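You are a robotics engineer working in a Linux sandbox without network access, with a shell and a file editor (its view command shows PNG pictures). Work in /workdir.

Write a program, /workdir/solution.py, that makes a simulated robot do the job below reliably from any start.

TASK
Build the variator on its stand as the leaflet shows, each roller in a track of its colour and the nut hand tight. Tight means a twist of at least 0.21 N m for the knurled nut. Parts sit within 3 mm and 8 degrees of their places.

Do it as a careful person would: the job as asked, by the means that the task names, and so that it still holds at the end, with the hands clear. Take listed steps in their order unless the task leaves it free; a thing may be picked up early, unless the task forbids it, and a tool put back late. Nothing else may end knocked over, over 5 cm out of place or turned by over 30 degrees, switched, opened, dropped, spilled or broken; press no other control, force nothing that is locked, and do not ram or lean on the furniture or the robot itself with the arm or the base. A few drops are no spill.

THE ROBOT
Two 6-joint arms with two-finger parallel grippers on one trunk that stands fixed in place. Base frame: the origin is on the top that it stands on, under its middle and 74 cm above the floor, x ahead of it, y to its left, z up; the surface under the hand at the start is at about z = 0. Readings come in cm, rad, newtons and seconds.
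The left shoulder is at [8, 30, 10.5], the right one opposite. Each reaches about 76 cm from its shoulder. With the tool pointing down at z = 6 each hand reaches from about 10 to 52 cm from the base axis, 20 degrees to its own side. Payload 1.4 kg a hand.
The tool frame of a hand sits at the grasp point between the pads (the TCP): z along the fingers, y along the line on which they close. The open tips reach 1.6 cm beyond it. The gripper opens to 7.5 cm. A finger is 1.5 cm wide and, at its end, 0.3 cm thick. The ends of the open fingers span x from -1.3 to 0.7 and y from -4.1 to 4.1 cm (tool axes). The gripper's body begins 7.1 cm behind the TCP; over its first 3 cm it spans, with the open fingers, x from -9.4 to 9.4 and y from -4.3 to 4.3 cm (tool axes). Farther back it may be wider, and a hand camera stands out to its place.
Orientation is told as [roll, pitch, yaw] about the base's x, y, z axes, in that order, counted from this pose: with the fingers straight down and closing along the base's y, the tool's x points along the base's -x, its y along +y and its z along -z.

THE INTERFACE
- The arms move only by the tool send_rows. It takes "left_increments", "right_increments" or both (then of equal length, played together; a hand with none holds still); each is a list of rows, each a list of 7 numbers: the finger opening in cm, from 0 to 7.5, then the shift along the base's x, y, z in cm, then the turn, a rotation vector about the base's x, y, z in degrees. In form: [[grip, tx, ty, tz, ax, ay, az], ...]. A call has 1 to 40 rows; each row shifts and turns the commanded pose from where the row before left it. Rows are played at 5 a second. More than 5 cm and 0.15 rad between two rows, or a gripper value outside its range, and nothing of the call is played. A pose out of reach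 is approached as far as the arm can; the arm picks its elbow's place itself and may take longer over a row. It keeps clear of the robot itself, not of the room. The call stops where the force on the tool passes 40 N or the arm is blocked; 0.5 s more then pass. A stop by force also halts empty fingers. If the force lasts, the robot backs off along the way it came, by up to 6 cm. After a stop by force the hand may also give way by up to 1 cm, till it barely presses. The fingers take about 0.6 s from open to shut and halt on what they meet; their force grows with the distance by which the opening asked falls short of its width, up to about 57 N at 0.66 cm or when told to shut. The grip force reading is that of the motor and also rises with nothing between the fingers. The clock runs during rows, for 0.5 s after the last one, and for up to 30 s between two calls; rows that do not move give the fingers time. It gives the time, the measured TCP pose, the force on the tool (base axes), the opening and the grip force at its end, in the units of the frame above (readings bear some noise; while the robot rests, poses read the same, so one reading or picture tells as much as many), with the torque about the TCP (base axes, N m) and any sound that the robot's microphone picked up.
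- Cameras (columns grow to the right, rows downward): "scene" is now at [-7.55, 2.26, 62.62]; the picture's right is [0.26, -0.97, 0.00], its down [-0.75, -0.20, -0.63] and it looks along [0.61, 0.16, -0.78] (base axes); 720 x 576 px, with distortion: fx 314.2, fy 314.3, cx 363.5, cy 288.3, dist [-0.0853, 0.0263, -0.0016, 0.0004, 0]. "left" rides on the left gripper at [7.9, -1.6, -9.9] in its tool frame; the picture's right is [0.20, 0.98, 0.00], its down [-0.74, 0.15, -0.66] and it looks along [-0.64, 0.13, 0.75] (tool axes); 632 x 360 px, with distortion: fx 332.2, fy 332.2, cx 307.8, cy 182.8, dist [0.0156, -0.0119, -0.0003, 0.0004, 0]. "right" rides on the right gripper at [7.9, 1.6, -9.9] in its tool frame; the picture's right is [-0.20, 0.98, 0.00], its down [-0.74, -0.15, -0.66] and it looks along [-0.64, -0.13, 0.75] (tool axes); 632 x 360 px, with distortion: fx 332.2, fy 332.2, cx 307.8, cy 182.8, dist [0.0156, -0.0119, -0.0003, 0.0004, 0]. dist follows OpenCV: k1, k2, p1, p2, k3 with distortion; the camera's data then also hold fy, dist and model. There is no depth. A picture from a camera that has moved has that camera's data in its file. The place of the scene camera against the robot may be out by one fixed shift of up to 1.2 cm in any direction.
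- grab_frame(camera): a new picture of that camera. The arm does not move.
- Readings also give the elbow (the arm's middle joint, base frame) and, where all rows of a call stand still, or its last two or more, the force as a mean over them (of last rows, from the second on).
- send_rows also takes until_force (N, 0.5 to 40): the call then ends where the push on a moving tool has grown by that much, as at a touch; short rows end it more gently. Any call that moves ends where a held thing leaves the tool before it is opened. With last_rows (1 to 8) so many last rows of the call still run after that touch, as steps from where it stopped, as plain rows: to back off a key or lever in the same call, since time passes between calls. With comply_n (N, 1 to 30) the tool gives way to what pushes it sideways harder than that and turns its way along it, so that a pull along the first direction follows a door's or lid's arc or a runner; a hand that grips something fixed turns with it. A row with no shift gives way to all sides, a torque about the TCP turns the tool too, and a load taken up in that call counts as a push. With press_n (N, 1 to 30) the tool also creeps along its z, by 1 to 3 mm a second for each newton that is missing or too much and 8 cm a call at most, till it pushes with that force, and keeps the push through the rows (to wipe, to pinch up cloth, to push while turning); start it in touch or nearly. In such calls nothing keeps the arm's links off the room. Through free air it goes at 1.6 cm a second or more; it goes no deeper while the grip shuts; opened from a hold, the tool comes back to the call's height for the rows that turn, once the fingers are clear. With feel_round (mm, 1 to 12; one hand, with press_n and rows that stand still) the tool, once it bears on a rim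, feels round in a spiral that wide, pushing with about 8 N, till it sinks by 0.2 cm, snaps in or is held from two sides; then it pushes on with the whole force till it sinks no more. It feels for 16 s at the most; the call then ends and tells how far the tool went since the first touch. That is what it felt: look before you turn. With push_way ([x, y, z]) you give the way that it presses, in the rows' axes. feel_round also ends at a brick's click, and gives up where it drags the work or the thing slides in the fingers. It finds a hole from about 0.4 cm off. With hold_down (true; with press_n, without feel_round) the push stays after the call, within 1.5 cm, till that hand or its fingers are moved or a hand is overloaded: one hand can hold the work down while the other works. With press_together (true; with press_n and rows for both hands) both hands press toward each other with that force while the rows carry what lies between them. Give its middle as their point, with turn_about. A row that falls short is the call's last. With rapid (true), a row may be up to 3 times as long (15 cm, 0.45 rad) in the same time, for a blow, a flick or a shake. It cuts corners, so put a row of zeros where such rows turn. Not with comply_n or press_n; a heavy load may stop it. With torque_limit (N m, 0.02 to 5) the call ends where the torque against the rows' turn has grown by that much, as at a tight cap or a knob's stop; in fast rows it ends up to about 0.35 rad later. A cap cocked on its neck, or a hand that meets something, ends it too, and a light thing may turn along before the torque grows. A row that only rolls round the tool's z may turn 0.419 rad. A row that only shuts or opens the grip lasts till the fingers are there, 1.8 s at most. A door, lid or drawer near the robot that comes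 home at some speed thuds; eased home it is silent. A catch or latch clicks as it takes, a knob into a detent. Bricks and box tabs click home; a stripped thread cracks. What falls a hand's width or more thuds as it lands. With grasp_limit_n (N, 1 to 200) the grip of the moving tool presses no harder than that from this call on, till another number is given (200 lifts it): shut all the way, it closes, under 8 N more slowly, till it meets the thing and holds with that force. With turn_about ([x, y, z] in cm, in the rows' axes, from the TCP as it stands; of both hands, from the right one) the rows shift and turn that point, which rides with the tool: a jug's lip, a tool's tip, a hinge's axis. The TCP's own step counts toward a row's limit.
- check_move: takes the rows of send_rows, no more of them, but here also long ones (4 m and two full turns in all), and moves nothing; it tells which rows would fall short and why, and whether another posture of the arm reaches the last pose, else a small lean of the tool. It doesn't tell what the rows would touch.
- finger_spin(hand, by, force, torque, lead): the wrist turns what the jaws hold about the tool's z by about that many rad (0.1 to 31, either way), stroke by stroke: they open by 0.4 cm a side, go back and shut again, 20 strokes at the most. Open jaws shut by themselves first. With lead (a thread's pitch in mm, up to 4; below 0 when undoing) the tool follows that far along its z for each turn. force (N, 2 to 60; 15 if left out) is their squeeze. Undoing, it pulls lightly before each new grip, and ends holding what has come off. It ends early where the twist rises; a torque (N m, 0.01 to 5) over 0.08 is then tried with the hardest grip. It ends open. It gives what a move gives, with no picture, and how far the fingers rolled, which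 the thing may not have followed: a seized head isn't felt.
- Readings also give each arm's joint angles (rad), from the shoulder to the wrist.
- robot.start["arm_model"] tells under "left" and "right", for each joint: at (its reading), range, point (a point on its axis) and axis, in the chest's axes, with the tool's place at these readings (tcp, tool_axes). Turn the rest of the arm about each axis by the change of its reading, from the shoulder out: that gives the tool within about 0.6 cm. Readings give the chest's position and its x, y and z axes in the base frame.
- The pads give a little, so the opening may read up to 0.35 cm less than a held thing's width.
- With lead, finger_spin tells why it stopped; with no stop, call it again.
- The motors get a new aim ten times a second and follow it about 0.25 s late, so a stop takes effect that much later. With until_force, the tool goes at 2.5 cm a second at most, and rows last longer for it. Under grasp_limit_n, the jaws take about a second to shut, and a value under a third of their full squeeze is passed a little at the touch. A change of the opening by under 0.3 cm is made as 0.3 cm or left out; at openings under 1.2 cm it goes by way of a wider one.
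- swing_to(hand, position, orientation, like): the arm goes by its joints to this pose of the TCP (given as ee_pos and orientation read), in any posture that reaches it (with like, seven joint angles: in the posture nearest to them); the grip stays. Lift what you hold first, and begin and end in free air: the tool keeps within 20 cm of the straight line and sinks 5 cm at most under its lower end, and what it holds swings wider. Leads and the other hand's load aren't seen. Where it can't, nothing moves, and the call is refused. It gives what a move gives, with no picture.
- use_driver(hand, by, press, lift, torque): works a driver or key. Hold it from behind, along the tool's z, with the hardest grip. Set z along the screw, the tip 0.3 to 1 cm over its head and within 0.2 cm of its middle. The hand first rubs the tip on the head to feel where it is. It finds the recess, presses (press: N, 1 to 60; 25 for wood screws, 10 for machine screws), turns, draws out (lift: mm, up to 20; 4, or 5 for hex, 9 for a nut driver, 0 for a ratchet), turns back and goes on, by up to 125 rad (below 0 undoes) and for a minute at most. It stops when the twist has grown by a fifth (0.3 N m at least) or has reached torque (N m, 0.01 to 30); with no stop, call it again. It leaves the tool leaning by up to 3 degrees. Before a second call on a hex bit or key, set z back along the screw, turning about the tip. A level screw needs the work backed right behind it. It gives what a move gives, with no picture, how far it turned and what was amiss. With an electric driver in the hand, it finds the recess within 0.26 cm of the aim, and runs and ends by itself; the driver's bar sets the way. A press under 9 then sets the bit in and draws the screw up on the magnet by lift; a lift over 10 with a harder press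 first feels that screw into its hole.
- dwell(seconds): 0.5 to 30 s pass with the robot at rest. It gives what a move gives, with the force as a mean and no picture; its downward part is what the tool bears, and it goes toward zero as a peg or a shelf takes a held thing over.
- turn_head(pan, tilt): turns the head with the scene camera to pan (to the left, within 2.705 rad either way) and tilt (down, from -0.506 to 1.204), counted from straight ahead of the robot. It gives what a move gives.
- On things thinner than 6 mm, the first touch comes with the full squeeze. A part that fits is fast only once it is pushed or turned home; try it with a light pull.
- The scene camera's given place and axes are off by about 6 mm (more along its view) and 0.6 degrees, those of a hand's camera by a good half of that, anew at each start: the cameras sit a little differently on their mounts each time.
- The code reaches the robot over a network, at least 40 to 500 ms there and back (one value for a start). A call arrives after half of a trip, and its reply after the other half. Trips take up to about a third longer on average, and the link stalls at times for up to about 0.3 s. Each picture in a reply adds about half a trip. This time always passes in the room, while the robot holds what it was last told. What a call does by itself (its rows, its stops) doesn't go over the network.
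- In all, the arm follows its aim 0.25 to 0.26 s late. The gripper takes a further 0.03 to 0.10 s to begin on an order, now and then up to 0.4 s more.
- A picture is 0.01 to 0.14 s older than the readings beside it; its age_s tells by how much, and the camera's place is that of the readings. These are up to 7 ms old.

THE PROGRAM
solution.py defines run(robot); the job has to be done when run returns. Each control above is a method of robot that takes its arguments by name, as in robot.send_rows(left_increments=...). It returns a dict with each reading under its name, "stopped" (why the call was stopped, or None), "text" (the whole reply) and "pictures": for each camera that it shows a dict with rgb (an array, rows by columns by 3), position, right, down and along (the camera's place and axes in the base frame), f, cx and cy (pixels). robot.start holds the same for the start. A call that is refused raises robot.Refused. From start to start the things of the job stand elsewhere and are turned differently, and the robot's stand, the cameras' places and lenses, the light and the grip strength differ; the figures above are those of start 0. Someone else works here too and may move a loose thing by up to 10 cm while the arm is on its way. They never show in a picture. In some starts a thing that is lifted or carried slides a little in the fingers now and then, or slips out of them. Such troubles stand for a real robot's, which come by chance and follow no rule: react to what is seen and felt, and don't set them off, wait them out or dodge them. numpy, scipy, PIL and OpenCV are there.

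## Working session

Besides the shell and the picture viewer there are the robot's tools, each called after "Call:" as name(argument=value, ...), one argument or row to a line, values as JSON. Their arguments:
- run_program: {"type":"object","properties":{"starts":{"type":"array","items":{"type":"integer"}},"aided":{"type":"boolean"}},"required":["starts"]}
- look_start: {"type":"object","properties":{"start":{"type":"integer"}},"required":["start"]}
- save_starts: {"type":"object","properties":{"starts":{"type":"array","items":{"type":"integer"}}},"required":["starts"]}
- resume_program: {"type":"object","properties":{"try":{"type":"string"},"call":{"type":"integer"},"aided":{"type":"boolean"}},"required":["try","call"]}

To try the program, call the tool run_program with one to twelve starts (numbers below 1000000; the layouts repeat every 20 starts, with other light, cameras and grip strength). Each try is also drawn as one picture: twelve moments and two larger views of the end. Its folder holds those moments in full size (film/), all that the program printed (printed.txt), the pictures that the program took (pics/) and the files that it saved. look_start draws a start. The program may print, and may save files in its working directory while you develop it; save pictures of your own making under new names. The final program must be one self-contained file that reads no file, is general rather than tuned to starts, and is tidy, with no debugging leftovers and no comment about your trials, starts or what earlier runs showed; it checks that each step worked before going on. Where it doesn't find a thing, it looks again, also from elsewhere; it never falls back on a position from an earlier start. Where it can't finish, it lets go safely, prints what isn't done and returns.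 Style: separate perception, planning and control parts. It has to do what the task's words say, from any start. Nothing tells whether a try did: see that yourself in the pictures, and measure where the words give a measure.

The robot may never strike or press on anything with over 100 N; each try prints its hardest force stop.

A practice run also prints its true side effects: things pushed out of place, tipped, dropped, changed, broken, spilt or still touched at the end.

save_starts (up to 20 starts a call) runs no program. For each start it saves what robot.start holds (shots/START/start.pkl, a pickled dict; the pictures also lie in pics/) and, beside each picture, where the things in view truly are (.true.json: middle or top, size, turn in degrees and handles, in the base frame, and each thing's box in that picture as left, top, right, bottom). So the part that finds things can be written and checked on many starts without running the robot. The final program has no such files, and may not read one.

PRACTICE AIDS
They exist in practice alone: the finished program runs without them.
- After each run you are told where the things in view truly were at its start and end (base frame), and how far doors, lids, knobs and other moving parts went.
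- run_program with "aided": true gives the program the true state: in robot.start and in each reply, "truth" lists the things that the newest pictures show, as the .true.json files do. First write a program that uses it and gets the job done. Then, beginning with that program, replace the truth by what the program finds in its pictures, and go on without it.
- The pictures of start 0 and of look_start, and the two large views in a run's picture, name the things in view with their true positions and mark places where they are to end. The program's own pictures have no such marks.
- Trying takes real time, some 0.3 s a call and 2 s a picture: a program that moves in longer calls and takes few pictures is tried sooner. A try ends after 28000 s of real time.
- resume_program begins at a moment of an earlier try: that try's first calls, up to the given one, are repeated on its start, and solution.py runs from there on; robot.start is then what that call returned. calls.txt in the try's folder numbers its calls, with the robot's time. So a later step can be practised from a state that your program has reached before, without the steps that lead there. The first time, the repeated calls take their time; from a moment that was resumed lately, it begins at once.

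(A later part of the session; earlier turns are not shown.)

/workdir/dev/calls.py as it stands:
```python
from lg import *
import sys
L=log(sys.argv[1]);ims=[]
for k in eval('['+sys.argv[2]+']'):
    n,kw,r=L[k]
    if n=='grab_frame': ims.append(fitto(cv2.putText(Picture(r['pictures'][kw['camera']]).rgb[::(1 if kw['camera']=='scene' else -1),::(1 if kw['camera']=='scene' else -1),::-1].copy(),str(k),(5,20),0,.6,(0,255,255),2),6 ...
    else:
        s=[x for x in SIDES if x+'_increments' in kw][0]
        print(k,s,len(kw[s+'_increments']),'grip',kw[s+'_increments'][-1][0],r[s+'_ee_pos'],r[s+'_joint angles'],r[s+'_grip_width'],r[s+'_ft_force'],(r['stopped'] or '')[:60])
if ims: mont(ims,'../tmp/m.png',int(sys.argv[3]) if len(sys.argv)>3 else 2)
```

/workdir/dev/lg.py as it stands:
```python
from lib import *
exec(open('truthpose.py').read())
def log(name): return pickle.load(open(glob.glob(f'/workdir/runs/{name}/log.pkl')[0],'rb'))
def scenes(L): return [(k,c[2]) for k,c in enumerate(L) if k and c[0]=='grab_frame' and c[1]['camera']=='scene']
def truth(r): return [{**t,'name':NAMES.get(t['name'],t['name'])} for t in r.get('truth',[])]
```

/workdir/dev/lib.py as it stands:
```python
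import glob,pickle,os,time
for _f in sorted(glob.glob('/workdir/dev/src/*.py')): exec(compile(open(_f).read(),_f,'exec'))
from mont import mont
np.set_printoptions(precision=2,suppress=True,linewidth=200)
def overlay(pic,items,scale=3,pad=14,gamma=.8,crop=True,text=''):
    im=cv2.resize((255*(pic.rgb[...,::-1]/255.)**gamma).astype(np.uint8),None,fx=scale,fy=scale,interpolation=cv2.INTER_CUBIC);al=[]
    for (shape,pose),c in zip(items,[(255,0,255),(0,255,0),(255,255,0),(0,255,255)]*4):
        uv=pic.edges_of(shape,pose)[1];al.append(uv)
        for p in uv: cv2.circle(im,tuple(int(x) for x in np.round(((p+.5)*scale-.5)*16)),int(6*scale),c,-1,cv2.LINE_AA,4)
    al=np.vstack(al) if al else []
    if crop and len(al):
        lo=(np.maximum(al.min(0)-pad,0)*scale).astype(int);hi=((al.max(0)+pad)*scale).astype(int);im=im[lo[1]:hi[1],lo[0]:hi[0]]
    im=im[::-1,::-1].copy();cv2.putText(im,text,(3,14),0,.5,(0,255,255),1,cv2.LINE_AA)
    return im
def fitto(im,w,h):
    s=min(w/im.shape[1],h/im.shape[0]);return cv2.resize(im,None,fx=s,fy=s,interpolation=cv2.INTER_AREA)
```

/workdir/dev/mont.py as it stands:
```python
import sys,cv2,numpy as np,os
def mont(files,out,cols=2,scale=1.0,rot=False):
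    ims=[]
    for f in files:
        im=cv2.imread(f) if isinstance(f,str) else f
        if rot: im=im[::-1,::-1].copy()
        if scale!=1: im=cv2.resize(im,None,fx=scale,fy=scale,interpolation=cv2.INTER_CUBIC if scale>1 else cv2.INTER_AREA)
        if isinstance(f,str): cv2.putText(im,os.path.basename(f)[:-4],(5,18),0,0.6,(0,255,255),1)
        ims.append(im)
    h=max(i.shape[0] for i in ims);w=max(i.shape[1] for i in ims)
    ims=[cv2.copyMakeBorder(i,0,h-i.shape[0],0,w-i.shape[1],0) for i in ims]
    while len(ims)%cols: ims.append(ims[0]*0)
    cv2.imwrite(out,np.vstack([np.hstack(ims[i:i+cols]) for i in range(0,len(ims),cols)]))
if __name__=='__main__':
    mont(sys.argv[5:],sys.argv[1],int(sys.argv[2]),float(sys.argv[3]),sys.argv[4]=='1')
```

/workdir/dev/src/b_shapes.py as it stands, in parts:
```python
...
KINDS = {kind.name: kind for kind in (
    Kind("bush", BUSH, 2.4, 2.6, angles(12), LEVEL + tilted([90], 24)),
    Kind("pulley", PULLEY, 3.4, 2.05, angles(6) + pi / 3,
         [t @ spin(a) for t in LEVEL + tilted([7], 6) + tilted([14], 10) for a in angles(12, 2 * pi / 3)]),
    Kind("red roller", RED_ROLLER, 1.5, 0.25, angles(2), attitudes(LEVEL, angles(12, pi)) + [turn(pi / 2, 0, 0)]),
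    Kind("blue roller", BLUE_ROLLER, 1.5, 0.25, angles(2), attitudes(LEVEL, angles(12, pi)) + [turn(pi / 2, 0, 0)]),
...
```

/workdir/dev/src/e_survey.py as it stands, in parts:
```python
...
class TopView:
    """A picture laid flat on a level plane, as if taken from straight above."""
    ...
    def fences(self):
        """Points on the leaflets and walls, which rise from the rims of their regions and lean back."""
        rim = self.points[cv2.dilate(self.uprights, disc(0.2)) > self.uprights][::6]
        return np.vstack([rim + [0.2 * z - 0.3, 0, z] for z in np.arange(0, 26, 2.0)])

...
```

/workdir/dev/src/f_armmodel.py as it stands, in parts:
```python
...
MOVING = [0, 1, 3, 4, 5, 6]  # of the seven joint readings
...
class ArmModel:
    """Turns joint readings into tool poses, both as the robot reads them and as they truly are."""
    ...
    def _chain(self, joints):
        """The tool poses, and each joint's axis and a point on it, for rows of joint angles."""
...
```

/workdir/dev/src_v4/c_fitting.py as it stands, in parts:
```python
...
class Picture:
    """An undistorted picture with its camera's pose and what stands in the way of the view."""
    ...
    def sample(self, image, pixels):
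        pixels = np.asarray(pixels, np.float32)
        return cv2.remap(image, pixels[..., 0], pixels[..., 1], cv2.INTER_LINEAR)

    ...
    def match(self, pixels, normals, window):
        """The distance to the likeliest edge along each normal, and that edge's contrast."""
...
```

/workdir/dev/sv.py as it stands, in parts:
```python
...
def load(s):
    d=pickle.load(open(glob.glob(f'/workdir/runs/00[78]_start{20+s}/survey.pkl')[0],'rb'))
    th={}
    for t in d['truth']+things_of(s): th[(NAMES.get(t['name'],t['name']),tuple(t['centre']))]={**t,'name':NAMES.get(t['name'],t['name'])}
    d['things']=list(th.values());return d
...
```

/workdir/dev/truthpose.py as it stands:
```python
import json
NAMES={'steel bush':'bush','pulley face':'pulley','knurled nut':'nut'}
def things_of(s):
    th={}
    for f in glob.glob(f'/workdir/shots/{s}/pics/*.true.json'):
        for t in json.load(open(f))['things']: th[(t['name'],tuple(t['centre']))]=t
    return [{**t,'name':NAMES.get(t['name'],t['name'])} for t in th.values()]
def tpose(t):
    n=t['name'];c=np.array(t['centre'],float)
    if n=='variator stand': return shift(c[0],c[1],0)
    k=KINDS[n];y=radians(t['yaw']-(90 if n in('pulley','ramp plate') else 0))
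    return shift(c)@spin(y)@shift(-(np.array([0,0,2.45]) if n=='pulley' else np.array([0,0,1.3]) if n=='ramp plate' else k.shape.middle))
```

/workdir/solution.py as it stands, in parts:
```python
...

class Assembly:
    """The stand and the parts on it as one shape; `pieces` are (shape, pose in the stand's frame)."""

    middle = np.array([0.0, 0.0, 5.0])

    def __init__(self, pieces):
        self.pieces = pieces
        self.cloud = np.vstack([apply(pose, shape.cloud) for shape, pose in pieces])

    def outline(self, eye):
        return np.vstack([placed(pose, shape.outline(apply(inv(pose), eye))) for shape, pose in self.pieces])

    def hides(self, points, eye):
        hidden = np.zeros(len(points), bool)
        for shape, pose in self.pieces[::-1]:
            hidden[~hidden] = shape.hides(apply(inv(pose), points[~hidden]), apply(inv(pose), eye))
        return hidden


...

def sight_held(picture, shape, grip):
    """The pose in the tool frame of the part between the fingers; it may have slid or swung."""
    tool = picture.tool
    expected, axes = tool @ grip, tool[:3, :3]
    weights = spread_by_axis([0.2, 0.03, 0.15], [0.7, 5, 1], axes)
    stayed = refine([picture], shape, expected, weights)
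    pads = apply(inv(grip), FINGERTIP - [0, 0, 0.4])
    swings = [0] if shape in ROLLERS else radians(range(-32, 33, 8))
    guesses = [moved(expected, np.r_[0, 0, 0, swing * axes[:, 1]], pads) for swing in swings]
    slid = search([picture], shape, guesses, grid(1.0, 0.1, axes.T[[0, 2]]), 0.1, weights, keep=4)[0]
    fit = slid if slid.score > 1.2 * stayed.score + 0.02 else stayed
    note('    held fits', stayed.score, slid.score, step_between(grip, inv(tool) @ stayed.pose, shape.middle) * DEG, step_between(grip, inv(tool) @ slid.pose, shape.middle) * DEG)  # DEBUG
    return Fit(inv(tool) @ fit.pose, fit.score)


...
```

```bash
cd /workdir/dev && sed -n 140,200p ../runs/019_start57/notes.txt | cut -c1-190; python calls.py 019_start57 "247,248,249,250,315,316,317" | cut -c1-260; cat harness.py
```

```text
[187] plan red roller right 0 2.23 lean [22.   22.03] [29.17  5.9   5.13] [0.35 0.42 1.68 0.68 1.67 0.38 1.05 0.6  1.22 1.31 1.92 1.62]
[189]   hover 0.07 [ 0.69  0.46 -0.   -0.02 -0.   -3.94] #70 col 0.34
[189] SETBACK the red roller is not where it was
[191] survey 0.56 0.56 [-0.09  0.08  0.24]
[193]     register 0.55 [ 0.01  0.02 -0.02  0.09 -0.23  0.16]
[193]   first red roller 0.35 [30.94  4.43  4.78] 0.71 #71 col 1.00
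[195]     register 0.56 [ 0.05  0.09  0.02 -0.17 -0.07  0.02]
[195]   twice red roller 0.45 [31.18  4.78  4.54] 0.0 147.37 #72 col 1.00
[197]     register 0.56 [-0.01  0.02 -0.    0.02  0.05 -0.04]
[197]   first red roller 0.45 [31.    5.17  5.1 ] 4.49 #73 col 1.00
[199]     register 0.57 [ 0.07  0.08  0.02 -0.15 -0.11  0.1 ]
[199]   twice red roller 0.46 [31.15  4.85  4.55] 0.0 153.11 #74 col 1.00
[199] SETBACK no hand can take the red roller as it lies
[201] survey 0.56 0.56 [-0.11  0.03  0.27]
[203]     register 0.55 [-0.    0.02  0.01 -0.03  0.02  0.03]
[203]   first red roller 0.27 [30.82  5.2   5.74] 0.05 #75 col 0.89
[205]     register 0.55 [ 0.   -0.04 -0.02 -0.03 -0.03 -0.07]
[205]   first red roller 0.3 [30.71  5.9   5.85] 1.35 #76 col 0.89
[207]   first red roller 0.19 [33.14  9.61  1.57] 0.08 #77 col 0.33
[209]   first red roller 0.51 [21.92  6.11  1.87] 3.97 #78 col 1.00
[211]     register 0.54 [0.06 0.02 0.04 0.   0.08 0.06]
[211]   twice red roller 0.22 [22.28  5.74  1.63] 0.0 87.03 #79 col 0.39
[214]   first red roller 0.23 [38.63 -8.76  2.01] 2.56 #80 col 0.32
[216]   first red roller 0.14 [24.7  -9.13  2.11] 2.8 #81 col 0.34
[219]   first red roller 0.1 [13.85 11.4   1.84] 1.29 #82 col 0.32
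[221]   first red roller 0.06 [36.31 25.47  1.87] 11.65 #83 col 0.34
[223]   first red roller 0.11 [20.95 26.77  0.7 ] 8.09 #84 col 0.32
[226]   first red roller 0.08 [ 14.07 -11.51   1.78] 0.22 #85 col 0.32
[228]   first red roller 0.16 [ 38.97 -24.7    1.67] 10.68 #86 col 0.34
[230]   first red roller 0.14 [ 20.79 -28.27   1.66] 6.85 #87 col 0.32
[233]   first red roller 0.12 [20.62 39.8   1.61] 1.17 #88 col 0.33
[235]   first red roller 0.18 [34.5  45.65  1.55] 4.54 #89 col 0.34
[237]   first red roller 0.12 [ 8.02 41.03  1.91] 8.92 #90 col 0.32
[240]   first red roller 0.04 [ 23.25 -40.88   1.87] 2.61 #91 col 0.32
[242]   first red roller 0.04 [ 36.15 -43.03   2.  ] 0.7 #92 col 0.32
[245]   first red roller 0.06 [21.12 54.83  1.81] 4.83 #93 col 0.32
[248]   first red roller 0.12 [ 11.42 -44.06   1.79] 7.95 #94 col 0.32
[249]    STOPPED send_rows stopped in row 4 (right hand): the arm was blocked; the commanded pose is now the measured one
[249]    EXTRA send_rows {'stops so far': 1, 'stopped in row 4 (right hand)': 'the arm was blocked; the commanded pose is now the measured one'}
[249] SETBACK the right arm stopped: stopped in row 4 (right hand): the arm was blocked; the commanded pose is now the measured one
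[250]    STOPPED send_rows stopped in row 8 (right hand): the arm was blocked; the commanded pose is now the measured one
[250]    EXTRA send_rows {'stops so far': 2, 'stopped in row 8 (right hand)': 'the arm was blocked; the commanded pose is now the measured one'}
[250] SETBACK the right arm stopped: stopped in row 8 (right hand): the arm was blocked; the commanded pose is now the measured one
[251]    EXTRA send_rows {'stops so far': 2}
[252] survey 0.56 0.56 [-0.1   0.05  0.26]
[253]    EXTRA send_rows {'stops so far': 2}
[254]     register 0.55 [ 0.02 -0.01 -0.    0.1   0.06  0.07]
[254]   first red roller 0.35 [30.97  5.31  5.27] 3.64 #95 col 1.00
[255]    EXTRA send_rows {'stops so far': 2}
[256]     register 0.56 [ 0.08  0.13  0.01 -0.29 -0.11  0.08]
[256]   twice red roller 0.39 [31.15  4.84  4.52] 0.0 154.13 #96 col 1.00
[257]    EXTRA send_rows {'stops so far': 2}
[258]     register 0.55 [-0.04 -0.   -0.01 -0.02  0.05 -0.11]
[258]   first red roller 0.63 [26.49 10.73  6.4 ] 4.73 #97 col 1.00
[259]    EXTRA send_rows {'stops so far': 2}
[260]     register 0.53 [ 0.11  0.12 -0.02 -0.17 -0.24  0.1 ]
[260]   twice red roller 0.61 [26.74 10.41  4.93] 0.0 92.86 #98 col 1.00
[260]   first red roller 0.5 [31.05  4.85  4.85] 6.29 #99 col 1.00
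[261]    EXTRA send_rows {'stops so far': 2}
[262]     register 0.55 [ 0.02  0.03  0.06 -0.15 -0.13  0.01]
[262]   twice red roller 0.46 [31.15  4.66  4.37] 6.5 148.98 #100 col 1.00
247 right 33 grip 7.5 [10.44, -41.65, 12.34] [-1.436, -0.557, 0.0, 2.22, 1.379, 1.578, 0.742] 7.5 [0.2, -0.3, 0.4] 
249 right 7 grip 7.5 [12.07, -42.61, 13.85] [-1.349, -0.452, 0.0, 2.114, 1.419, 1.562, 0.749] 7.5 [0.0, 0.1, 0.8] stopped in row 4 (right hand): the arm was blocked; the comm
250 right 33 grip 7.5 [14.66, -44.65, 13.97] [-1.206, -0.471, 0.0, 2.119, 1.274, 1.562, 0.672] 7.5 [0.5, 0.2, 0.2] stopped in row 8 (right hand): the arm was blocked; the comm
316 right 7 grip 7.5 [11.95, -41.93, 14.12] [-1.342, -0.438, 0.0, 2.098, 1.463, 1.564, 0.749] 7.5 [0.2, 1.0, 0.6] stopped in row 4 (right hand): the arm was blocked (forearm 
317 right 33 grip 7.5 [15.12, -44.69, 14.11] [-1.175, -0.463, 0.0, 2.107, 1.272, 1.566, 0.654] 7.5 [0.1, -1.1, 0.3] stopped in row 8 (right hand): the arm was blocked; the comm


# ---------------- development harness
import pickle, os, time, traceback, sys
np.set_printoptions(precision=2, suppress=True, linewidth=220)
DEG = np.array([1, 1, 1, 57.3, 57.3, 57.3])
_LOG = []; _SHOW = []; _NOTES = []


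def note(*a, show=None):
    _NOTES.append(' '.join(str(x) for x in [f"[{len(_LOG) - 1}]", *[round(float(x), 2) if isinstance(x, (float, np.floating)) else x for x in a], *([f'#{len(_SHOW)}', 'col %.2f' % colour_match([show[0]], *show[1][0])] if show and isinstance(show[1][0][0], Shape) else [])]))
    if OFFLINE is True: print(_NOTES[-1])
    if show is not None:
        _SHOW.append((a[0], show[0], dict(show[0].screens), show[1], show[0].pose) if OFFLINE else None)


class Logged:
    def __init__(self, robot, past):
        self._r = robot; self._past = past; self.Refused = getattr(robot, 'Refused', RuntimeError)
        self.start = past[0] if past else robot.start
        _LOG.append(self.start)

    def __getattr__(self, name):
        def call(**kw):
            k = len(_LOG)
            if k < len(self._past):
                n, _, r = self._past[k]
                if n != name: raise EOFError(f'replay differs at {k}: {n} vs {name}')
            elif self._r is None: raise EOFError('end of log')
            else: r = getattr(self._r, name)(**kw)
            _LOG.append((name, kw, r))
            if r.get('stopped'): note('   STOPPED', name, r['stopped'])
            extra = [x for x in r if not x.startswith(('left_', 'right_', 'chest', 'head pan', 'left joints', 'right joints')) and x not in ('stopped', 'text', 'time', 'pictures', 'truth', 'taken') and r[x]]
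            if extra: note('   EXTRA', name, {x: r[x] for x in extra})
            if not OFFLINE and name == 'grab_frame': open('notes.txt', 'w').write('\n'.join(_NOTES) + '\n')
            return r
        return call


_real_run = run
OFFLINE = False


def run(robot):
    past = []
    if RESUME and robot.start.get('time', 1) != 0.0:
        past = pickle.load(open(f'/workdir/runs/{RESUME[0]}/log.pkl', 'rb'))[:RESUME[1] + 1]
    t = time.time(); c = time.process_time()
    try:
        _real_run(Logged(robot, past))
    except Exception:
        traceback.print_exc(file=sys.stdout)
    finally:
        pickle.dump(_LOG, open('log.pkl', 'wb')); open('notes.txt', 'w').write('\n'.join(_NOTES) + '\n')
        print('real', round(time.time() - t), 'cpu', round(time.process_time() - c), 'calls', len(_LOG))
```

```bash
cd /workdir/dev && cat > /tmp/q.py <<'E'
from lg import *
L=log('019_start57')
for k in (246,247,249,250,251,315,316,317):
    n,kw,r=L[k]
    if n=='send_rows': print(k, r['right_elbow'], r['right_ee_pos'], r['text'][:0])
print(L[316][2]['text'][:900])
print([ (t['name'],t.get('middle') or t.get('top'),t.get('size')) for t in L[0]['truth'] if t['name'] not in KINDS])
E
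python - < /tmp/q.py; python calls.py 019_start57 "191,248,252,245"
```

```text
246 [-6.9, -29.9, 32.31] [41.51, -29.98, 41.83] 
247 [4.41, -18.21, 32.91] [10.44, -41.65, 12.34] 
249 [3.9, -20.69, 34.31] [12.07, -42.61, 13.85] 
250 [2.39, -20.7, 34.01] [14.66, -44.65, 13.97] 
251 [-7.01, -29.89, 32.2] [41.33, -30.15, 42.42] 
316 [3.89, -21.09, 34.39] [11.95, -41.93, 14.12] 
317 [2.21, -20.98, 34.1] [15.12, -44.69, 14.11] 
time: 1003.7
left_ee_pos: [41.34, 30.62, 41.83]
left_orientation: [3.063, -1.31, -3.049]
left_ft_force: [-0.6, -0.7, -0.8]
left_torque: [0.01, -0.04, 0.06]
left_grip_width: 7.5
left_finger_force: 0.1
left_joint angles: [-0.019, -0.606, 0.0, 2.108, -0.192, 1.562, -0.019]
left_elbow: [-7.0, 29.71, 32.19]
right_ee_pos: [11.95, -41.93, 14.12]
right_orientation: [0.017, -0.009, -2.092]
right_ft_force: [0.2, 1.0, 0.6]
right_torque: [0.06, 0.03, -0.02]
right_grip_width: 7.5
right_finger_force: 0.0
right_joint angles: [-1.342, -0.438, 0.0, 2.098, 1.463, 1.564, 0.749]
right_elbow: [3.89, -21.09, 34.39]
right joints allow a turn about the tool's z of: [1.047, -3.142]
the right forearm leant on something, up to 21 N
chest position: [-0.0, 0.02, 10.5]
chest axes: [[1.0, 0.0, 0.0], [0.0, 1.0, 0.0], [0.0, 0.0, 1.0]]
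head pan, tilt: [0.0, 1.1]
stops so far: 3
stopped in row 4 (right hand): the arm was 
[('variator stand', None, [15.0, 15.0, 9.2]), ('steel bush', None, [2.4, 2.4, 4.0]), ('pulley face', None, [11.2, 11.2, 4.9]), ('knurled nut', None, [3.2, 3.2, 1.5]), ('pulley parts board', None, [28.0, 31.0, 3.6]), ('roller parts board', None, [28.0, 31.0, 1.5])]
```

View /workdir/tmp/m.png

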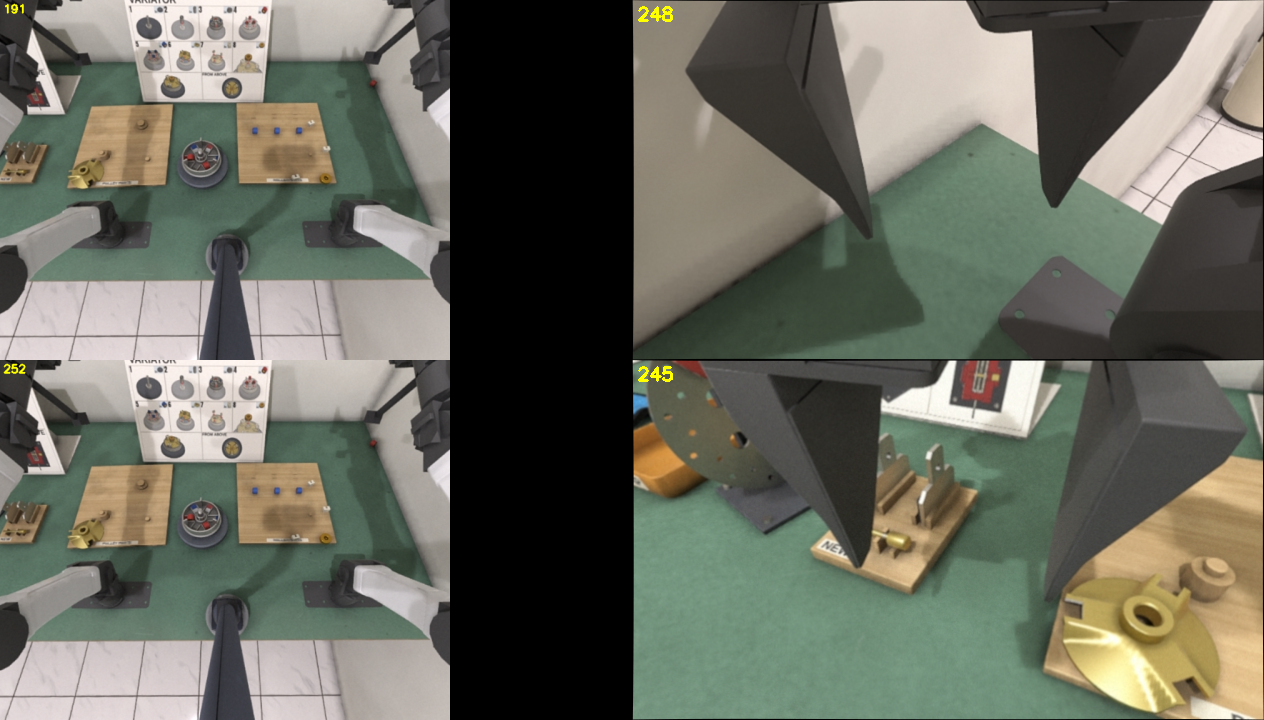

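```bash
cd /workdir/dev && cat > /tmp/q.py <<'E'
from lg import *
L=log('019_start57')
m=ArmModel(L[0],'right')
for k in (247,249,250,316,317):
    r=L[k][2]; j=np.array(r['right_joint angles'])[MOVING]
    p,a,pts=m._chain(j[None]); print(k, pts[0].round(1).tolist(), p[0,:3,3].round(1))
pic=Picture(L[191][2]['pictures']['scene']); v=TopView(pic)
f=v.fences(); f=f[f[:,2]==0]; print(f[f[:,1]<-45][::6].round(0).tolist())
# wall foot
for px in [(719-0,0)]: pass
import cv2
cv2.imwrite('../tmp/m.png', np.hstack([pic.sample(pic.rgb,v.pixels)[::-1,::-1,::-1], cv2.cvtColor(v.uprights[::-1,::-1]*255,cv2.COLOR_GRAY2BGR)]))
E
python - < /tmp/q.py; grep -n "STOPPED\|SHORT\|SETBACK" ../runs/019_start45/notes.txt ../runs/019_start48/notes.txt | cut -c1-260
```

```text
247 [[6.0, -30.0, 6.4], [6.3, -32.0, 10.5], [4.4, -18.1, 32.9], [7.7, -42.9, 36.6], [8.4, -47.5, 29.7], [7.9, -43.9, 25.8]] [ 10.5 -41.6  12.4]
249 [[6.0, -30.0, 6.4], [6.4, -31.9, 10.5], [3.9, -20.7, 34.3], [9.4, -45.0, 38.0], [10.4, -49.3, 30.8], [9.6, -45.7, 27.1]] [ 12.1 -42.6  13.8]
250 [[6.0, -30.0, 6.4], [6.7, -31.8, 10.5], [2.4, -20.7, 34.0], [11.3, -43.9, 38.1], [13.3, -49.0, 31.8], [12.2, -46.1, 27.5]] [ 14.7 -44.6  13.9]
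316 [[6.0, -30.0, 6.4], [6.5, -31.9, 10.5], [3.9, -21.0, 34.4], [9.6, -45.3, 38.2], [10.5, -49.3, 30.9], [9.6, -45.5, 27.3]] [ 12.  -41.9  14.1]
317 [[6.0, -30.0, 6.4], [6.8, -31.8, 10.5], [2.2, -20.9, 34.1], [11.8, -43.9, 38.3], [13.9, -49.0, 32.0], [12.8, -46.1, 27.7]] [ 15.1 -44.7  14.1]
[]
../runs/019_start45/notes.txt:56:[71] SETBACK the pulley is not where it was
../runs/019_start45/notes.txt:69:[87]    STOPPED send_rows stopped in row 19 (left hand): the held thing left the tool; the commanded pose is now the measured one
../runs/019_start45/notes.txt:71:[87] SETBACK the left arm stopped: stopped in row 19 (left hand): the held thing left the tool; the commanded pose is now the measured one
../runs/019_start45/notes.txt:115:[151]    STOPPED send_rows stopped in row 6 (right hand): the arm was blocked; the commanded pose is now the measured one
../runs/019_start45/notes.txt:117:[151] SETBACK the right arm stopped: stopped in row 6 (right hand): the arm was blocked; the commanded pose is now the measured one
../runs/019_start45/notes.txt:730:[594]    STOPPED send_rows stopped in row 23 (left hand): the torque grew by the amount asked; the commanded pose is now the measured one
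../runs/019_start45/notes.txt:739:[600]    STOPPED send_rows stopped in row 8 (left hand): the torque grew by the amount asked; the commanded pose is now the measured one
../runs/019_start45/notes.txt:746:[605]    STOPPED send_rows stopped in row 26 (left hand): the torque grew by the amount asked; the commanded pose is now the measured one
../runs/019_start45/notes.txt:754:[610]    STOPPED send_rows stopped in row 7 (left hand): the torque grew by the amount asked; the commanded pose is now the measured one
../runs/019_start45/notes.txt:761:[615]    STOPPED send_rows stopped in row 4 (left hand): the torque grew by the amount asked; the commanded pose is now the measured one
../runs/019_start48/notes.txt:308:[437]    SHORT [ 0.79 -1.13  2.4   1.37  1.92 -1.44] ["right hand out of reach, approached as far as the arm can: row 15 (row 15: the arm would meet the robot's body; short by 0.2 cm and 0.07 rad)"]
../runs/019_start48/notes.txt:309:[437] SETBACK the right arm fell short
../runs/019_start48/notes.txt:318:[446]    SHORT [ 0.62 -1.11  2.43  1.31  1.84 -1.53] ["right hand out of reach, approached as far as the arm can: row 15 (row 15: the arm would meet the robot's body; short by 0.3 cm and 0.105 rad)"]
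../runs/019_start48/notes.txt:319:[446] SETBACK the right arm fell short
../runs/019_start48/notes.txt:377:[573]    STOPPED send_rows stopped in row 19 (right hand): the torque grew by the amount asked; the commanded pose is now the measured one
../runs/019_start48/notes.txt:382:[579]    STOPPED send_rows stopped in row 35 (right hand): the torque grew by the amount asked; the commanded pose is now the measured one
../runs/019_start48/notes.txt:385:[584]    STOPPED send_rows stopped in row 4 (right hand): the torque grew by the amount asked; the commanded pose is now the measured one
```

View /workdir/tmp/m.png

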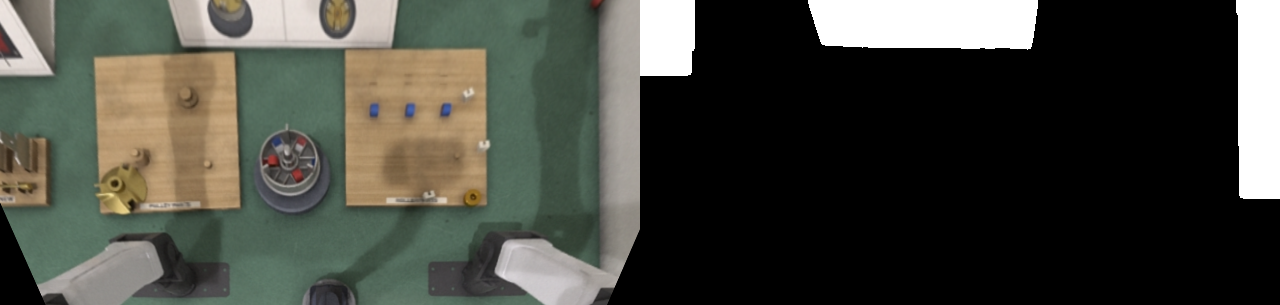

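```bash
cd /workdir/dev && sed -n 100,125p ../runs/019_start45/notes.txt | cut -c1-230; sed -n 300,325p ../runs/019_start48/notes.txt | cut -c1-230; cat sv.py w6.py lib.py
```

```text
[120]   first pulley 0.05 [38.58 -8.94  3.07] 15.3 #59 col 0.33
[123]   first pulley 0.05 [21.03 23.29  2.66] 13.98 #60 col 0.36
[125]   first pulley 0.04 [38.29 43.93  2.99] 14.83 #61 col 0.33
[128]   first pulley 0.06 [ 23.91 -11.04   3.05] 5.42 #62 col 0.40
[131]   first pulley 0.3 [23.02  9.69  2.21] 13.36 #63 col 1.00
[131]   first pulley 0.06 [13.54 11.63  3.09] 14.22 #64 col 0.42
[133]   first pulley 0.05 [22.61 42.97  2.18] 8.9 #65 col 0.32
[136]   first pulley 0.08 [ 13.15 -12.27   2.71] 14.11 #66 col 0.46
[138]   first pulley 0.04 [ 38.26 -28.17   2.4 ] 1.74 #67 col 0.34
[141]   first pulley 0.05 [19.98 49.    2.88] 6.11 #68 col 0.44
[143]   first pulley 0.06 [10.55 41.34  2.81] 1.32 #69 col 0.49
[146]   first pulley 0.05 [ 21.54 -26.35   2.8 ] 5.04 #70 col 0.35
[148]   first pulley 0.04 [ 36.92 -44.77   2.95] 14.45 #71 col 0.35
[150]   first pulley 0.07 [  9.45 -38.07   2.91] 13.31 #72 col 0.70
[150]   first pulley 0.04 [ 21.02 -43.64   3.29] 14.81 #73 col 0.35
[151]    STOPPED send_rows stopped in row 6 (right hand): the arm was blocked; the commanded pose is now the measured one
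[151]    EXTRA send_rows {'stops so far': 1, 'stopped in row 6 (right hand)': 'the arm was blocked; the commanded pose is now the measured one'}
[151] SETBACK the right arm stopped: stopped in row 6 (right hand): the arm was blocked; the commanded pose is now the measured one
[152]    EXTRA send_rows {'stops so far': 1}
[153] survey 0.37 0.37 [-0.33 -0.04  0.29]
[154]    EXTRA send_rows {'stops so far': 1}
[155]     wide register 0.34 0.34
[155]     register 0.34 [-0.   -0.05 -0.03  0.22  0.05 -0.  ]
[155]   first pulley 0.68 [22.64 10.71  5.8 ] 0.3 #74 col 1.00
[156]    EXTRA send_rows {'stops so far': 1}
[157]     wide register 0.34 0.35
[428] confirm 0.59 [ 0.   -0.01  0.    1.05  0.19  0.49] 4.15 #125 col 1.00
[430]     register 0.57 [ 0.06 -0.11  0.02  0.22 -0.56 -0.22]
[430] confirm 0.56 [ 0.03  0.02  0.01 -0.33 -0.26  0.15] 4.11 #126 col 1.00
[432] survey 0.59 0.59 [-0.79  0.13  0.85]
[434]   first nut 0.62 [ 20.2  -28.08   1.15] 42.15 #127 col 1.00
[436]   twice nut 0.67 [ 20.16 -27.98   1.46] 40.86 1.94 #128 col 1.00
[436] plan nut right 10 23.42 lean [28.69 15.2 ] [28.11 -4.85  8.25] [ 0.83 -1.45  2.89  1.24  1.82 -1.91  0.87  0.17  1.7   1.06  1.41 -0.68]
[437]    EXTRA send_rows {'right hand out of reach, approached as far as the arm can': "row 15 (row 15: the arm would meet the robot's body; short by 0.2 cm and 0.07 rad)"}
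[437]    SHORT [ 0.79 -1.13  2.4   1.37  1.92 -1.44] ["right hand out of reach, approached as far as the arm can: row 15 (row 15: the arm would meet the robot's body; short by 0.2 cm and 0.07 rad)"]
[437] SETBACK the right arm fell short
[439] survey 0.59 0.59 [-0.79  0.14  0.84]
[441]     register 0.56 [-0.1   0.08 -0.05 -0.14  0.38  0.33]
[441]   first nut 0.17 [27.27 -4.82  9.64] 10.83 #129 col 0.46
[441]   first nut 0.16 [27.35 -4.83  9.52] 11.55 #130 col 0.45
[443]   first nut 0.61 [ 20.28 -28.12   1.06] 41.24 #131 col 1.00
[445]   twice nut 0.66 [ 20.17 -27.98   1.46] 40.28 0.06 #132 col 1.00
[445] plan nut right 10 24.28 lean [28.26 15.07] [28.04 -4.76  8.2 ] [ 0.84 -1.42  2.89  1.23  1.82 -1.87  0.88  0.17  1.7   1.07  1.4  -0.69]
[446]    EXTRA send_rows {'right hand out of reach, approached as far as the arm can': "row 15 (row 15: the arm would meet the robot's body; short by 0.3 cm and 0.105 rad)"}
[446]    SHORT [ 0.62 -1.11  2.43  1.31  1.84 -1.53] ["right hand out of reach, approached as far as the arm can: row 15 (row 15: the arm would meet the robot's body; short by 0.3 cm and 0.105 rad)"]
[446] SETBACK the right arm fell short
[448] survey 0.59 0.59 [-0.67  0.07  0.9 ]
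[450]     register 0.57 [-0.    0.   -0.02 -0.02  0.05  0.02]
[450]   first nut 0.17 [27.59 -4.89  8.99] 12.5 #133 col 0.50
[450]   first nut 0.16 [27.48 -4.86  9.29] 12.5 #134 col 0.44
[452]   first nut 0.62 [ 20.18 -28.1    1.25] 42.45 #135 col 1.00
[454]   twice nut 0.66 [ 20.11 -28.     1.55] 40.17 1.47 #136 col 1.00
from lib import *
exec(open('truthpose.py').read())
def load(s):
    d=pickle.load(open(glob.glob(f'/workdir/runs/00[78]_start{20+s}/survey.pkl')[0],'rb'))
    th={}
    for t in d['truth']+things_of(s): th[(NAMES.get(t['name'],t['name']),tuple(t['centre']))]={**t,'name':NAMES.get(t['name'],t['name'])}
    d['things']=list(th.values());return d
def pics(d):
    out=[Picture(x) for x in d['scene']]
    for x,pose,tool in d['hand']:
        p=Picture(x);p.pose=pose;p.tool=tool;p.gripper=Gripper(7.5);p.screens={p.gripper:tool};out.append(p)
    return out
def ortho(p,h=0.9,S=6):
    X,Y=np.meshgrid(np.arange(66,4,-1/S),np.arange(62,-56,-1/S),indexing='ij')
    return p.sample(p.rgb,p.project(np.dstack([X,Y,X*0+h])))
from lg import *
import sys
note=lambda *a,**k:None
L=log('018_start52');M={k:ArmModel(L[0],k) for k in SIDES};print(M['left'].limits.T)
def rp(r,s): return pose_of(Rotation.from_euler('xyz',r[s+'_orientation']).as_matrix(),r[s+'_ee_pos'])@DOWN
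A=Surroundings(np.zeros((0,3)),POSTS)
X,Y=np.mgrid[58:-2:-1.,62:-62:-1.];P=np.c_[X.ravel(),Y.ravel(),0*X.ravel()+1.5];cov=np.zeros(len(P));cov2=np.zeros(len(P))
S=eval(sys.argv[1])
for p in S:
    t=np.r_[p,1.7];done=False
    for s in sorted(SIDES,key=lambda s:norm(t-M[s].base)):
        for roll in (-45,45,0,-90,90):
            T=viewpoint(M[s],t,IN_VIEW,A,roll=radians(roll))
            if T is not None and not done:
                pic=Picture(L[0]['pictures'][s]);pic.pose=T@inv(rp(L[0],s))@pic.pose;pic.screens={Gripper(7.5):T}
                k=pic.in_sight(P);k=k[pic.shows(pic.project(P[k]),25)];k=k[norm(P[k]-t,axis=1)<13];cov[k]+=1;done=True
                print(p,s[0],roll,end='; ')
    if not done: print(p,'NONE',end='; ')
im=np.uint8(np.clip(cov.reshape(X.shape)*90,0,255));im=cv2.cvtColor(cv2.resize(im,None,fx=8,fy=8,interpolation=0),cv2.COLOR_GRAY2BGR)
f=lambda x,y:(int((62-y)*8),int((58-x)*8))
for y in (30,-30): cv2.circle(im,f(6,y),80,(0,0,255),2)
for p in S: cv2.circle(im,f(*p),4,(0,255,0),-1)
cv2.imwrite('/workdir/tmp/m.png',im)
import glob,pickle,os,time
for _f in sorted(glob.glob('/workdir/dev/src/*.py')): exec(compile(open(_f).read(),_f,'exec'))
from mont import mont
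np.set_printoptions(precision=2,suppress=True,linewidth=200)
def overlay(pic,items,scale=3,pad=14,gamma=.8,crop=True,text=''):
    im=cv2.resize((255*(pic.rgb[...,::-1]/255.)**gamma).astype(np.uint8),None,fx=scale,fy=scale,interpolation=cv2.INTER_CUBIC);al=[]
    for (shape,pose),c in zip(items,[(255,0,255),(0,255,0),(255,255,0),(0,255,255)]*4):
        uv=pic.edges_of(shape,pose)[1];al.append(uv)
        for p in uv: cv2.circle(im,tuple(int(x) for x in np.round(((p+.5)*scale-.5)*16)),int(6*scale),c,-1,cv2.LINE_AA,4)
    al=np.vstack(al) if al else []
    if crop and len(al):
        lo=(np.maximum(al.min(0)-pad,0)*scale).astype(int);hi=((al.max(0)+pad)*scale).astype(int);im=im[lo[1]:hi[1],lo[0]:hi[0]]
    im=im[::-1,::-1].copy();cv2.putText(im,text,(3,14),0,.5,(0,255,255),1,cv2.LINE_AA)
    return im
def fitto(im,w,h):
    s=min(w/im.shape[1],h/im.shape[0]);return cv2.resize(im,None,fx=s,fy=s,interpolation=cv2.INTER_AREA)
```

```bash
cd /workdir/dev && sed -n 56,100p ../runs/019_start45/notes.txt | cut -c1-170 | grep -v EXTRA; cat > /tmp/q.py <<'E'
from lg import *
out=[]
for f in sorted(glob.glob('../runs/019_*')+glob.glob('../runs/018_*')+glob.glob('../runs/015_*')):
    L=log(f.split('/')[-1]); k,r=scenes(L)[0]
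    v=TopView(Picture(r['pictures']['scene']))
    y=v.points[...,1]; x=v.points[...,0]
    u=(v.uprights>0)&(y<-45)&(x<40)
    out.append((int(f[-2:])%20, round(float(y[u].max()),1) if u.any() else None, round(float(np.median([y[i][u[i]].max() for i in range(len(y)) if u[i].any()])),1) if u.any() else None))
print(sorted(out,key=lambda t:t[0]))
E
python - < /tmp/q.py
```

```text
[71] SETBACK the pulley is not where it was
[73] survey 0.51 0.51 [-0.39 -0.05  0.52]
[75]     register 0.52 [-0.05  0.01  0.03 -0.11  0.17  0.  ]
[75]   first pulley 0.11 [22.27 10.26  6.6 ] 16.17 #36 col 0.70
[75]   first pulley 0.1 [23.53 13.08  6.89] 16.26 #37 col 0.72
[77]   first pulley 0.71 [41.62 14.29  2.9 ] 0.44 #38 col 1.00
[79]   twice pulley 0.7 [41.59 14.32  2.95] 0.0 4.92 #39 col 1.00
[79] plan pulley left 4 0.95 lean [22.   22.03] [22.59 10.79  3.01] [ 0.45  0.32  1.8   0.7   1.79  0.44  0.84 -0.25  2.27  0.75  1.57 -0.13]
[81]   hover 0.61 [ 0.04  0.02  0.01  0.25 -0.46 -0.14] #40 col 1.00
[83]   at grip [ 0.09 -0.06  0.39  0.04 -0.15  0.04]
[84]   shut 3.33 [ 0.08 -0.05  0.36  0.1  -0.15 -0.05]
[86]     held fits 0.59 0.59 [ 0.02 -0.01 -0.   -0.04  0.11 -0.08] [ 0.01 -0.01  0.01 -0.02 -0.02 -0.04]
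[86]   held 0.59 #41 col 1.00
[87]    STOPPED send_rows stopped in row 19 (left hand): the held thing left the tool; the commanded pose is now the measured one
[87] SETBACK the left arm stopped: stopped in row 19 (left hand): the held thing left the tool; the commanded pose is now the measured one
[91] survey 0.3 0.3 [-0.86 -0.04  0.1 ]
[93]     wide register 0.26 0.26
[93]     register 0.26 [ 0.02 -0.01 -0.02  0.07  0.08 -0.01]
[93]   first pulley 0.34 [23.76  8.66  6.81] 12.5 #42 col 1.00
[95]     wide register 0.24 0.24
[95]     register 0.24 [ 0.    0.04 -0.01 -0.02 -0.21 -0.  ]
[95]   twice pulley 0.49 [23.51 10.26  8.78] 14.73 72.76 #43 col 1.00
[95]   first pulley 0.33 [23.79  8.75  6.74] 9.03 #44 col 1.00
[97]   first pulley 0.21 [50.57 25.49  2.72] 13.09 #45 col 1.00
[99]   first pulley 0.14 [53.32 63.05  3.28] 12.19 #46 col 0.98
[99]   first pulley 0.1 [61.42 57.2   2.52] 15.85 #47 col 0.58
[102]   first pulley 0.08 [ 18.79 -13.04   2.68] 5.1 #48 col 0.45
[102]   first pulley 0.07 [ 14.56 -13.84   2.97] 13.64 #49 col 0.43
[104]   first pulley 0.05 [ 34.69 -15.68   3.05] 14.47 #50 col 0.34
[107]     wide register 0.25 0.25
[107]     register 0.25 [-0.    0.02  0.01 -0.09 -0.15  0.  ]
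[107]   first pulley 0.33 [23.75  8.76  6.95] 12.61 #51 col 1.00
[109]     wide register 0.26 0.26
[109]     register 0.26 [ 0.03  0.01 -0.    0.1  -0.14  0.  ]
[109]   twice pulley 0.48 [23.45 10.28  8.85] 14.05 73.41 #52 col 1.00
[109]   first pulley 0.33 [23.81  8.98  7.2 ] 13.47 #53 col 1.00
[111]     wide register 0.25 0.25
[111]     register 0.25 [ 0.05  0.01  0.03  0.01 -0.04  0.  ]
[111]   twice pulley 0.5 [23.36 10.34  8.9 ] 12.58 73.63 #54 col 1.00
[113]   first pulley 0.24 [22.62  7.02  2.7 ] 15.21 #55 col 1.00
[113]   first pulley 0.05 [34.51  7.67  3.21] 15.15 #56 col 0.36
[115]   first pulley 0.04 [37.32 27.3   3.08] 16.77 #57 col 0.32
[117]   first pulley 0.3 [23.52  6.65  3.02] 15.04 #58 col 1.00
[120]   first pulley 0.05 [38.58 -8.94  3.07] 15.3 #59 col 0.33
[(0, -48.8, -48.8), (1, None, None), (2, -52.2, -52.2), (3, -50.0, -50.0), (3, -49.8, -49.8), (4, -55.8, -55.8), (5, -47.8, -48.0), (5, -51.2, -51.2), (6, -54.6, -54.6), (6, -55.8, -55.8), (7, -53.6, -53.6), (7, -55.4, -55.4), (8, None, None), (9, -50.0, -50.0), (10, -53.6, -53.8), (10, -54.6, -54.6), (11, None, None), (11, None, None), (12, -54.8, -54.8), (12, -55.2, -55.4), (12, -55.2, -55.4), (13, None, None), (14, None, None), (15, -59.4, -59.4), (16, None, None), (17, -54.0, -54.0), (18, -53.6, -53.6), (19, None, None)]
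```

```bash
cd /workdir/dev && cat w9.py replay.py truthpose.py; nproc
```

```text
from lg import *
import re
def rp(r,s): return pose_of(Rotation.from_euler('xyz',r[s+'_orientation']).as_matrix(),r[s+'_ee_pos'])@DOWN
for f in sorted(glob.glob('../runs/01[589]_start*/notes.txt')):
    L=pickle.load(open(f.replace('notes.txt','log.pkl'),'rb'));kind='';prev=None
    for l in open(f):
        if '] plan ' in l: kind=' '.join(l.split()[2:4]).replace(' left','').replace(' right','');prev=None
        m=re.match(r'\[(\d+)\]\s+held fits (\S+) (\S+) \[(.*?)\] \[(.*?)\]',l)
        if m:
            k=int(m[1]);a,b=float(m[2]),float(m[3]);s=np.array(m[4].split(),float);t=np.array(m[5].split(),float)
            w=t if b>1.2*a+.02 else s;side=L[k][1]['camera'];T=rp(L[k-1][2],side)
            def inhand(k):
                j=k if L[k][0]=='send_rows' else k-1;T=rp(L[j][2],side)
                C=[apply(inv(T),x['centre']) for x in truth(L[k][2]) if x['name']==kind]
                return min(C,key=norm) if C else np.full(3,np.nan)
            c=inhand(k)
            if prev is None: prev=inhand(k-2)
            d=c-prev;prev=c
            if '19_start51' in f and k>130: break
            if norm(w[:3])>.25 or norm(d)>.45: print(f[8:19],k,kind[:5],a,b,'SLID' if w is t else '    ',w[[0,2,4]],'true',d,'grav',(T[:3,:3].T@-UP)[[0]])
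import sys
exec(open("/workdir/dev/lib.py").read())
exec(open('/workdir/dev/harness.py').read());OFFLINE=True
def replay(name,upto=None):
    past=pickle.load(open(glob.glob(f'/workdir/runs/{name}*/log.pkl')[0],'rb'))[:upto]
    try: _real_run(Logged(None,past))
    except EOFError as e: print(e)
def shows(idx,out='/workdir/tmp/m.png',cols=3,w=560,h=420,crop=True):
    ims=[]
    for i in idx:
        tag,p,scr,items,pose=_SHOW[i];p.pose=pose
        p.screens=scr
        ims.append(fitto(overlay(p,items,crop=crop,text=f'{i} {tag}'),w,h))
    mont(ims,out,cols)
if __name__=='__main__':
    replay(sys.argv[1]);idx=eval('['+sys.argv[2]+']') if len(sys.argv)>2 else []
    if idx: shows(idx)
import json
NAMES={'steel bush':'bush','pulley face':'pulley','knurled nut':'nut'}
def things_of(s):
    th={}
    for f in glob.glob(f'/workdir/shots/{s}/pics/*.true.json'):
        for t in json.load(open(f))['things']: th[(t['name'],tuple(t['centre']))]=t
    return [{**t,'name':NAMES.get(t['name'],t['name'])} for t in th.values()]
def tpose(t):
    n=t['name'];c=np.array(t['centre'],float)
    if n=='variator stand': return shift(c[0],c[1],0)
    k=KINDS[n];y=radians(t['yaw']-(90 if n in('pulley','ramp plate') else 0))
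    return shift(c)@spin(y)@shift(-(np.array([0,0,2.45]) if n=='pulley' else np.array([0,0,1.3]) if n=='ramp plate' else k.shape.middle))
2
```

```bash
cd /workdir/dev && cat > w10.py <<'E'
from lg import *
import re
rows=[]
for f in sorted(glob.glob('../runs/01[1-9]_start*/notes.txt')):
    try: L=pickle.load(open(f.replace('notes.txt','log.pkl'),'rb'))
    except Exception: continue
    kind='';prev=None;n=0
    for l in open(f):
        if '] plan ' in l: kind=' '.join(l.split()[2:4]).replace(' left','').replace(' right','');prev=None;n=0
        m=re.match(r'\[(\d+)\]\s+held fits (\S+) (\S+) \[(.*?)\] \[(.*?)\]',l)
        if m:
            k=int(m[1]);a,b=float(m[2]),float(m[3]);s=np.array(m[4].split(),float);t=np.array(m[5].split(),float)
            side=L[k][1]['camera'];ee=np.array(L[k-1][2][side+'_ee_pos']) if side+'_ee_pos' in L[k-1][2] else None
            C=[x for x in truth(L[k][2]) if x['name']==kind]
            if not C or ee is None: prev=None;continue
            x=min(C,key=lambda x:norm(np.array(x['centre'])-ee))
            box=[v for kk,v in x.items() if 'box' in kk]
            box=box[0] if box else None
            if isinstance(box,dict): box=box.get(side)
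            if box is None: print(x);raise SystemExit
            box=np.array(box,float)
            if prev is not None: rows.append((f[8:19],k,kind,n,a,b,s,t,box-prev))
            prev=box;n+=1
pickle.dump(rows,open('/tmp/held.pkl','wb'));print(len(rows))
for r in rows:
    d=r[8]
    if min(abs(d[[0,2]]).max(),abs(d[[1,3]]).min())>=3 or abs(d[[1,3]]).min()>=3 or abs(d[[0,2]]).min()>=3: print(r[0],r[1],r[2][:5],r[3],r[4],r[5],r[6][[0,2,4]],r[7][[0,2,4]],d)
E
python w10.py 2>&1 | head -70
```

```text
{'name': 'nut', 'centre': [31.7, -33.6, 3.4], 'size': [3.2, 3.2, 1.5], 'yaw': 92.0, 'tilt': 0, 'foot_top_z': [2.7, 4.2]}
```

```bash
cd /workdir/dev && python - <<'E'
from lg import *
L=log('019_start51')
import re
k=[int(l[1:l.index(']')]) for l in open('../runs/019_start51/notes.txt') if 'held fits' in l][8]
r=L[k][2]; print(r.keys(), r['pictures'][L[k][1]['camera']].keys()); print(r['truth'][:3])
E
ls ../runs/019_start51 ../runs/019_start51/pics | head -20
```

```text
dict_keys(['stopped', 'text', 'taken', 'truth', 'pictures']) dict_keys(['position', 'right', 'down', 'along', 'f', 'cx', 'cy', 'fy', 'dist', 'model', 'age_s', 'rgb'])
[{'name': 'variator stand', 'centre': [21.8, -9.0, 4.6], 'size': [15.0, 15.0, 9.2], 'yaw': -87.0, 'tilt': 0, 'foot_top_z': [0.0, 9.3]}, {'name': 'steel bush', 'centre': [21.8, -9.0, 5.0], 'size': [2.4, 2.4, 4.0], 'yaw': 79.0, 'tilt': 0, 'foot_top_z': [3.0, 7.0]}, {'name': 'pulley face', 'centre': [21.8, -9.0, 5.5], 'size': [11.2, 11.2, 4.9], 'yaw': -157.0, 'tilt': 0, 'foot_top_z': [3.0, 7.9]}]
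../runs/019_start51:
calls.txt
film
film.png
log.pkl
notes.txt
pics
printed.txt
solution.py

../runs/019_start51/pics:
000_left.json
000_left.png
000_right.json
000_right.png
000_scene.json
000_scene.png
006_scene.json
006_scene.png
009_right.json
```

```bash
cd /workdir/dev && grep -h "^real" ../runs/019_start*/printed.txt | tr '\n' ';'; cat > dump_held.py <<'E'
import sys,pickle,glob,copy
name=sys.argv[1]
G={}
exec(compile(open(f'/workdir/runs/{name}/solution.py').read(),'s','exec'),G)
G['OFFLINE']='quiet'
past=pickle.load(open(f'/workdir/runs/{name}/log.pkl','rb'))
out=[];real=G['sight_held']
def rec(picture,shape,grip):
    fit=real(picture,shape,grip)
    asm=[(s,p) for s,p in picture.screens.items() if isinstance(s,G['Assembly'])][0]
    nm=lambda s:'STAND' if s is G['STAND'] else [k for k,v in G['KINDS'].items() if v.shape is s][0]
    out.append(dict(call=len(G['_LOG'])-1,kind=nm(shape),grip=grip,fit=fit.pose,tool=picture.tool,pose=picture.pose,opening=picture.gripper.opening,stand=asm[1],pieces=[(nm(s),p) for s,p in asm[0].pieces]))
    return fit
G['sight_held']=rec
note=G['note'];G['note']=lambda *a,**k:None
try: G['_real_run'](G['Logged'](None,past))
except Exception as e: print(name,repr(e))
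for o in out:
    n,kw,r=past[o['call']];o['data']=r['pictures'][kw['camera']];o['truth']=r.get('truth')
pickle.dump(out,open(f'/workdir/tmp/held_{name}.pkl','wb'));print(name,len(out),len(G['_LOG']),len(past))
E
nohup sh -c 'ls ../runs | grep "^01[89]_" | OMP_NUM_THREADS=1 OPENBLAS_NUM_THREADS=1 xargs -P2 -n1 python dump_held.py' > /tmp/dump.log 2>&1 &
python w9.py 2>/dev/null | grep SLID | cut -c1-130
```

```text
real 2625 cpu 274 calls 551;real 3482 cpu 603 calls 622;real 2983 cpu 304 calls 619;real 2734 cpu 289 calls 607;real 2786 cpu 316 calls 591;real 3074 cpu 395 calls 665;real 2278 cpu 284 calls 471;real 2908 cpu 296 calls 661;real 2690 cpu 285 calls 571;real 1986 cpu 322 calls 373;real 2505 cpu 245 calls 557;real 2660 cpu 257 calls 581;015_start23 183 red r 0.36 0.53 SLID [ 0.15  0.24 -0.  ] true [ 0.08 -0.08 -0.04] grav [0.01]
015_start25 225 red r 0.38 0.55 SLID [-0.51  0.67  0.01] true [-0.02 -0.16 -0.16] grav [0.38]
015_start27 81 pulle 0.25 0.48 SLID [0.08 0.32 0.03] true [-0.34 -0.65  0.63] grav [0.22]
015_start27 174 red r 0.43 0.54 SLID [-0.21 -0.32  0.04] true [-0.05  0.    0.03] grav [0.58]
015_start27 176 red r 0.41 0.54 SLID [-0.21 -0.16  0.09] true [-0.65 -0.47 -0.21] grav [0.56]
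019_start50 47 bush 0.47 0.59 SLID [-0.17  0.21  4.16] true [-0.02  0.01  0.05] grav [0.31]
019_start50 137 red r 0.27 0.41 SLID [-0.47  0.49  0.01] true [0.12 0.01 0.03] grav [0.36]
019_start51 118 red r 0.41 0.58 SLID [-0.64  0.75 -0.17] true [ 0.03 -0.03 -0.04] grav [0.25]
019_start52 116 red r 0.35 0.46 SLID [-0.69  0.61  0.16] true [ 0.04 -0.04 -0.07] grav [0.24]
019_start52 134 red r 0.38 0.51 SLID [ 0.43 -0.24  0.34] true [-0.16  0.08 -0.02] grav [0.24]
019_start52 207 red r 0.37 0.5 SLID [-0.29  0.1   0.03] true [-0.04  0.03 -0.01] grav [0.26]
019_start52 374 slide 0.35 0.54 SLID [-0.01  0.31  0.49] true [-0.01 -0.01  0.05] grav [-0.42]
019_start53 271 blue  0.41 0.52 SLID [-0.28  0.46  0.07] true [-0.22  0.01 -0.03] grav [0.15]
019_start58 175 red r 0.33 0.62 SLID [-0.38 -0.18 -0.02] true [ 0.04 -0.08 -0.05] grav [0.51]
```

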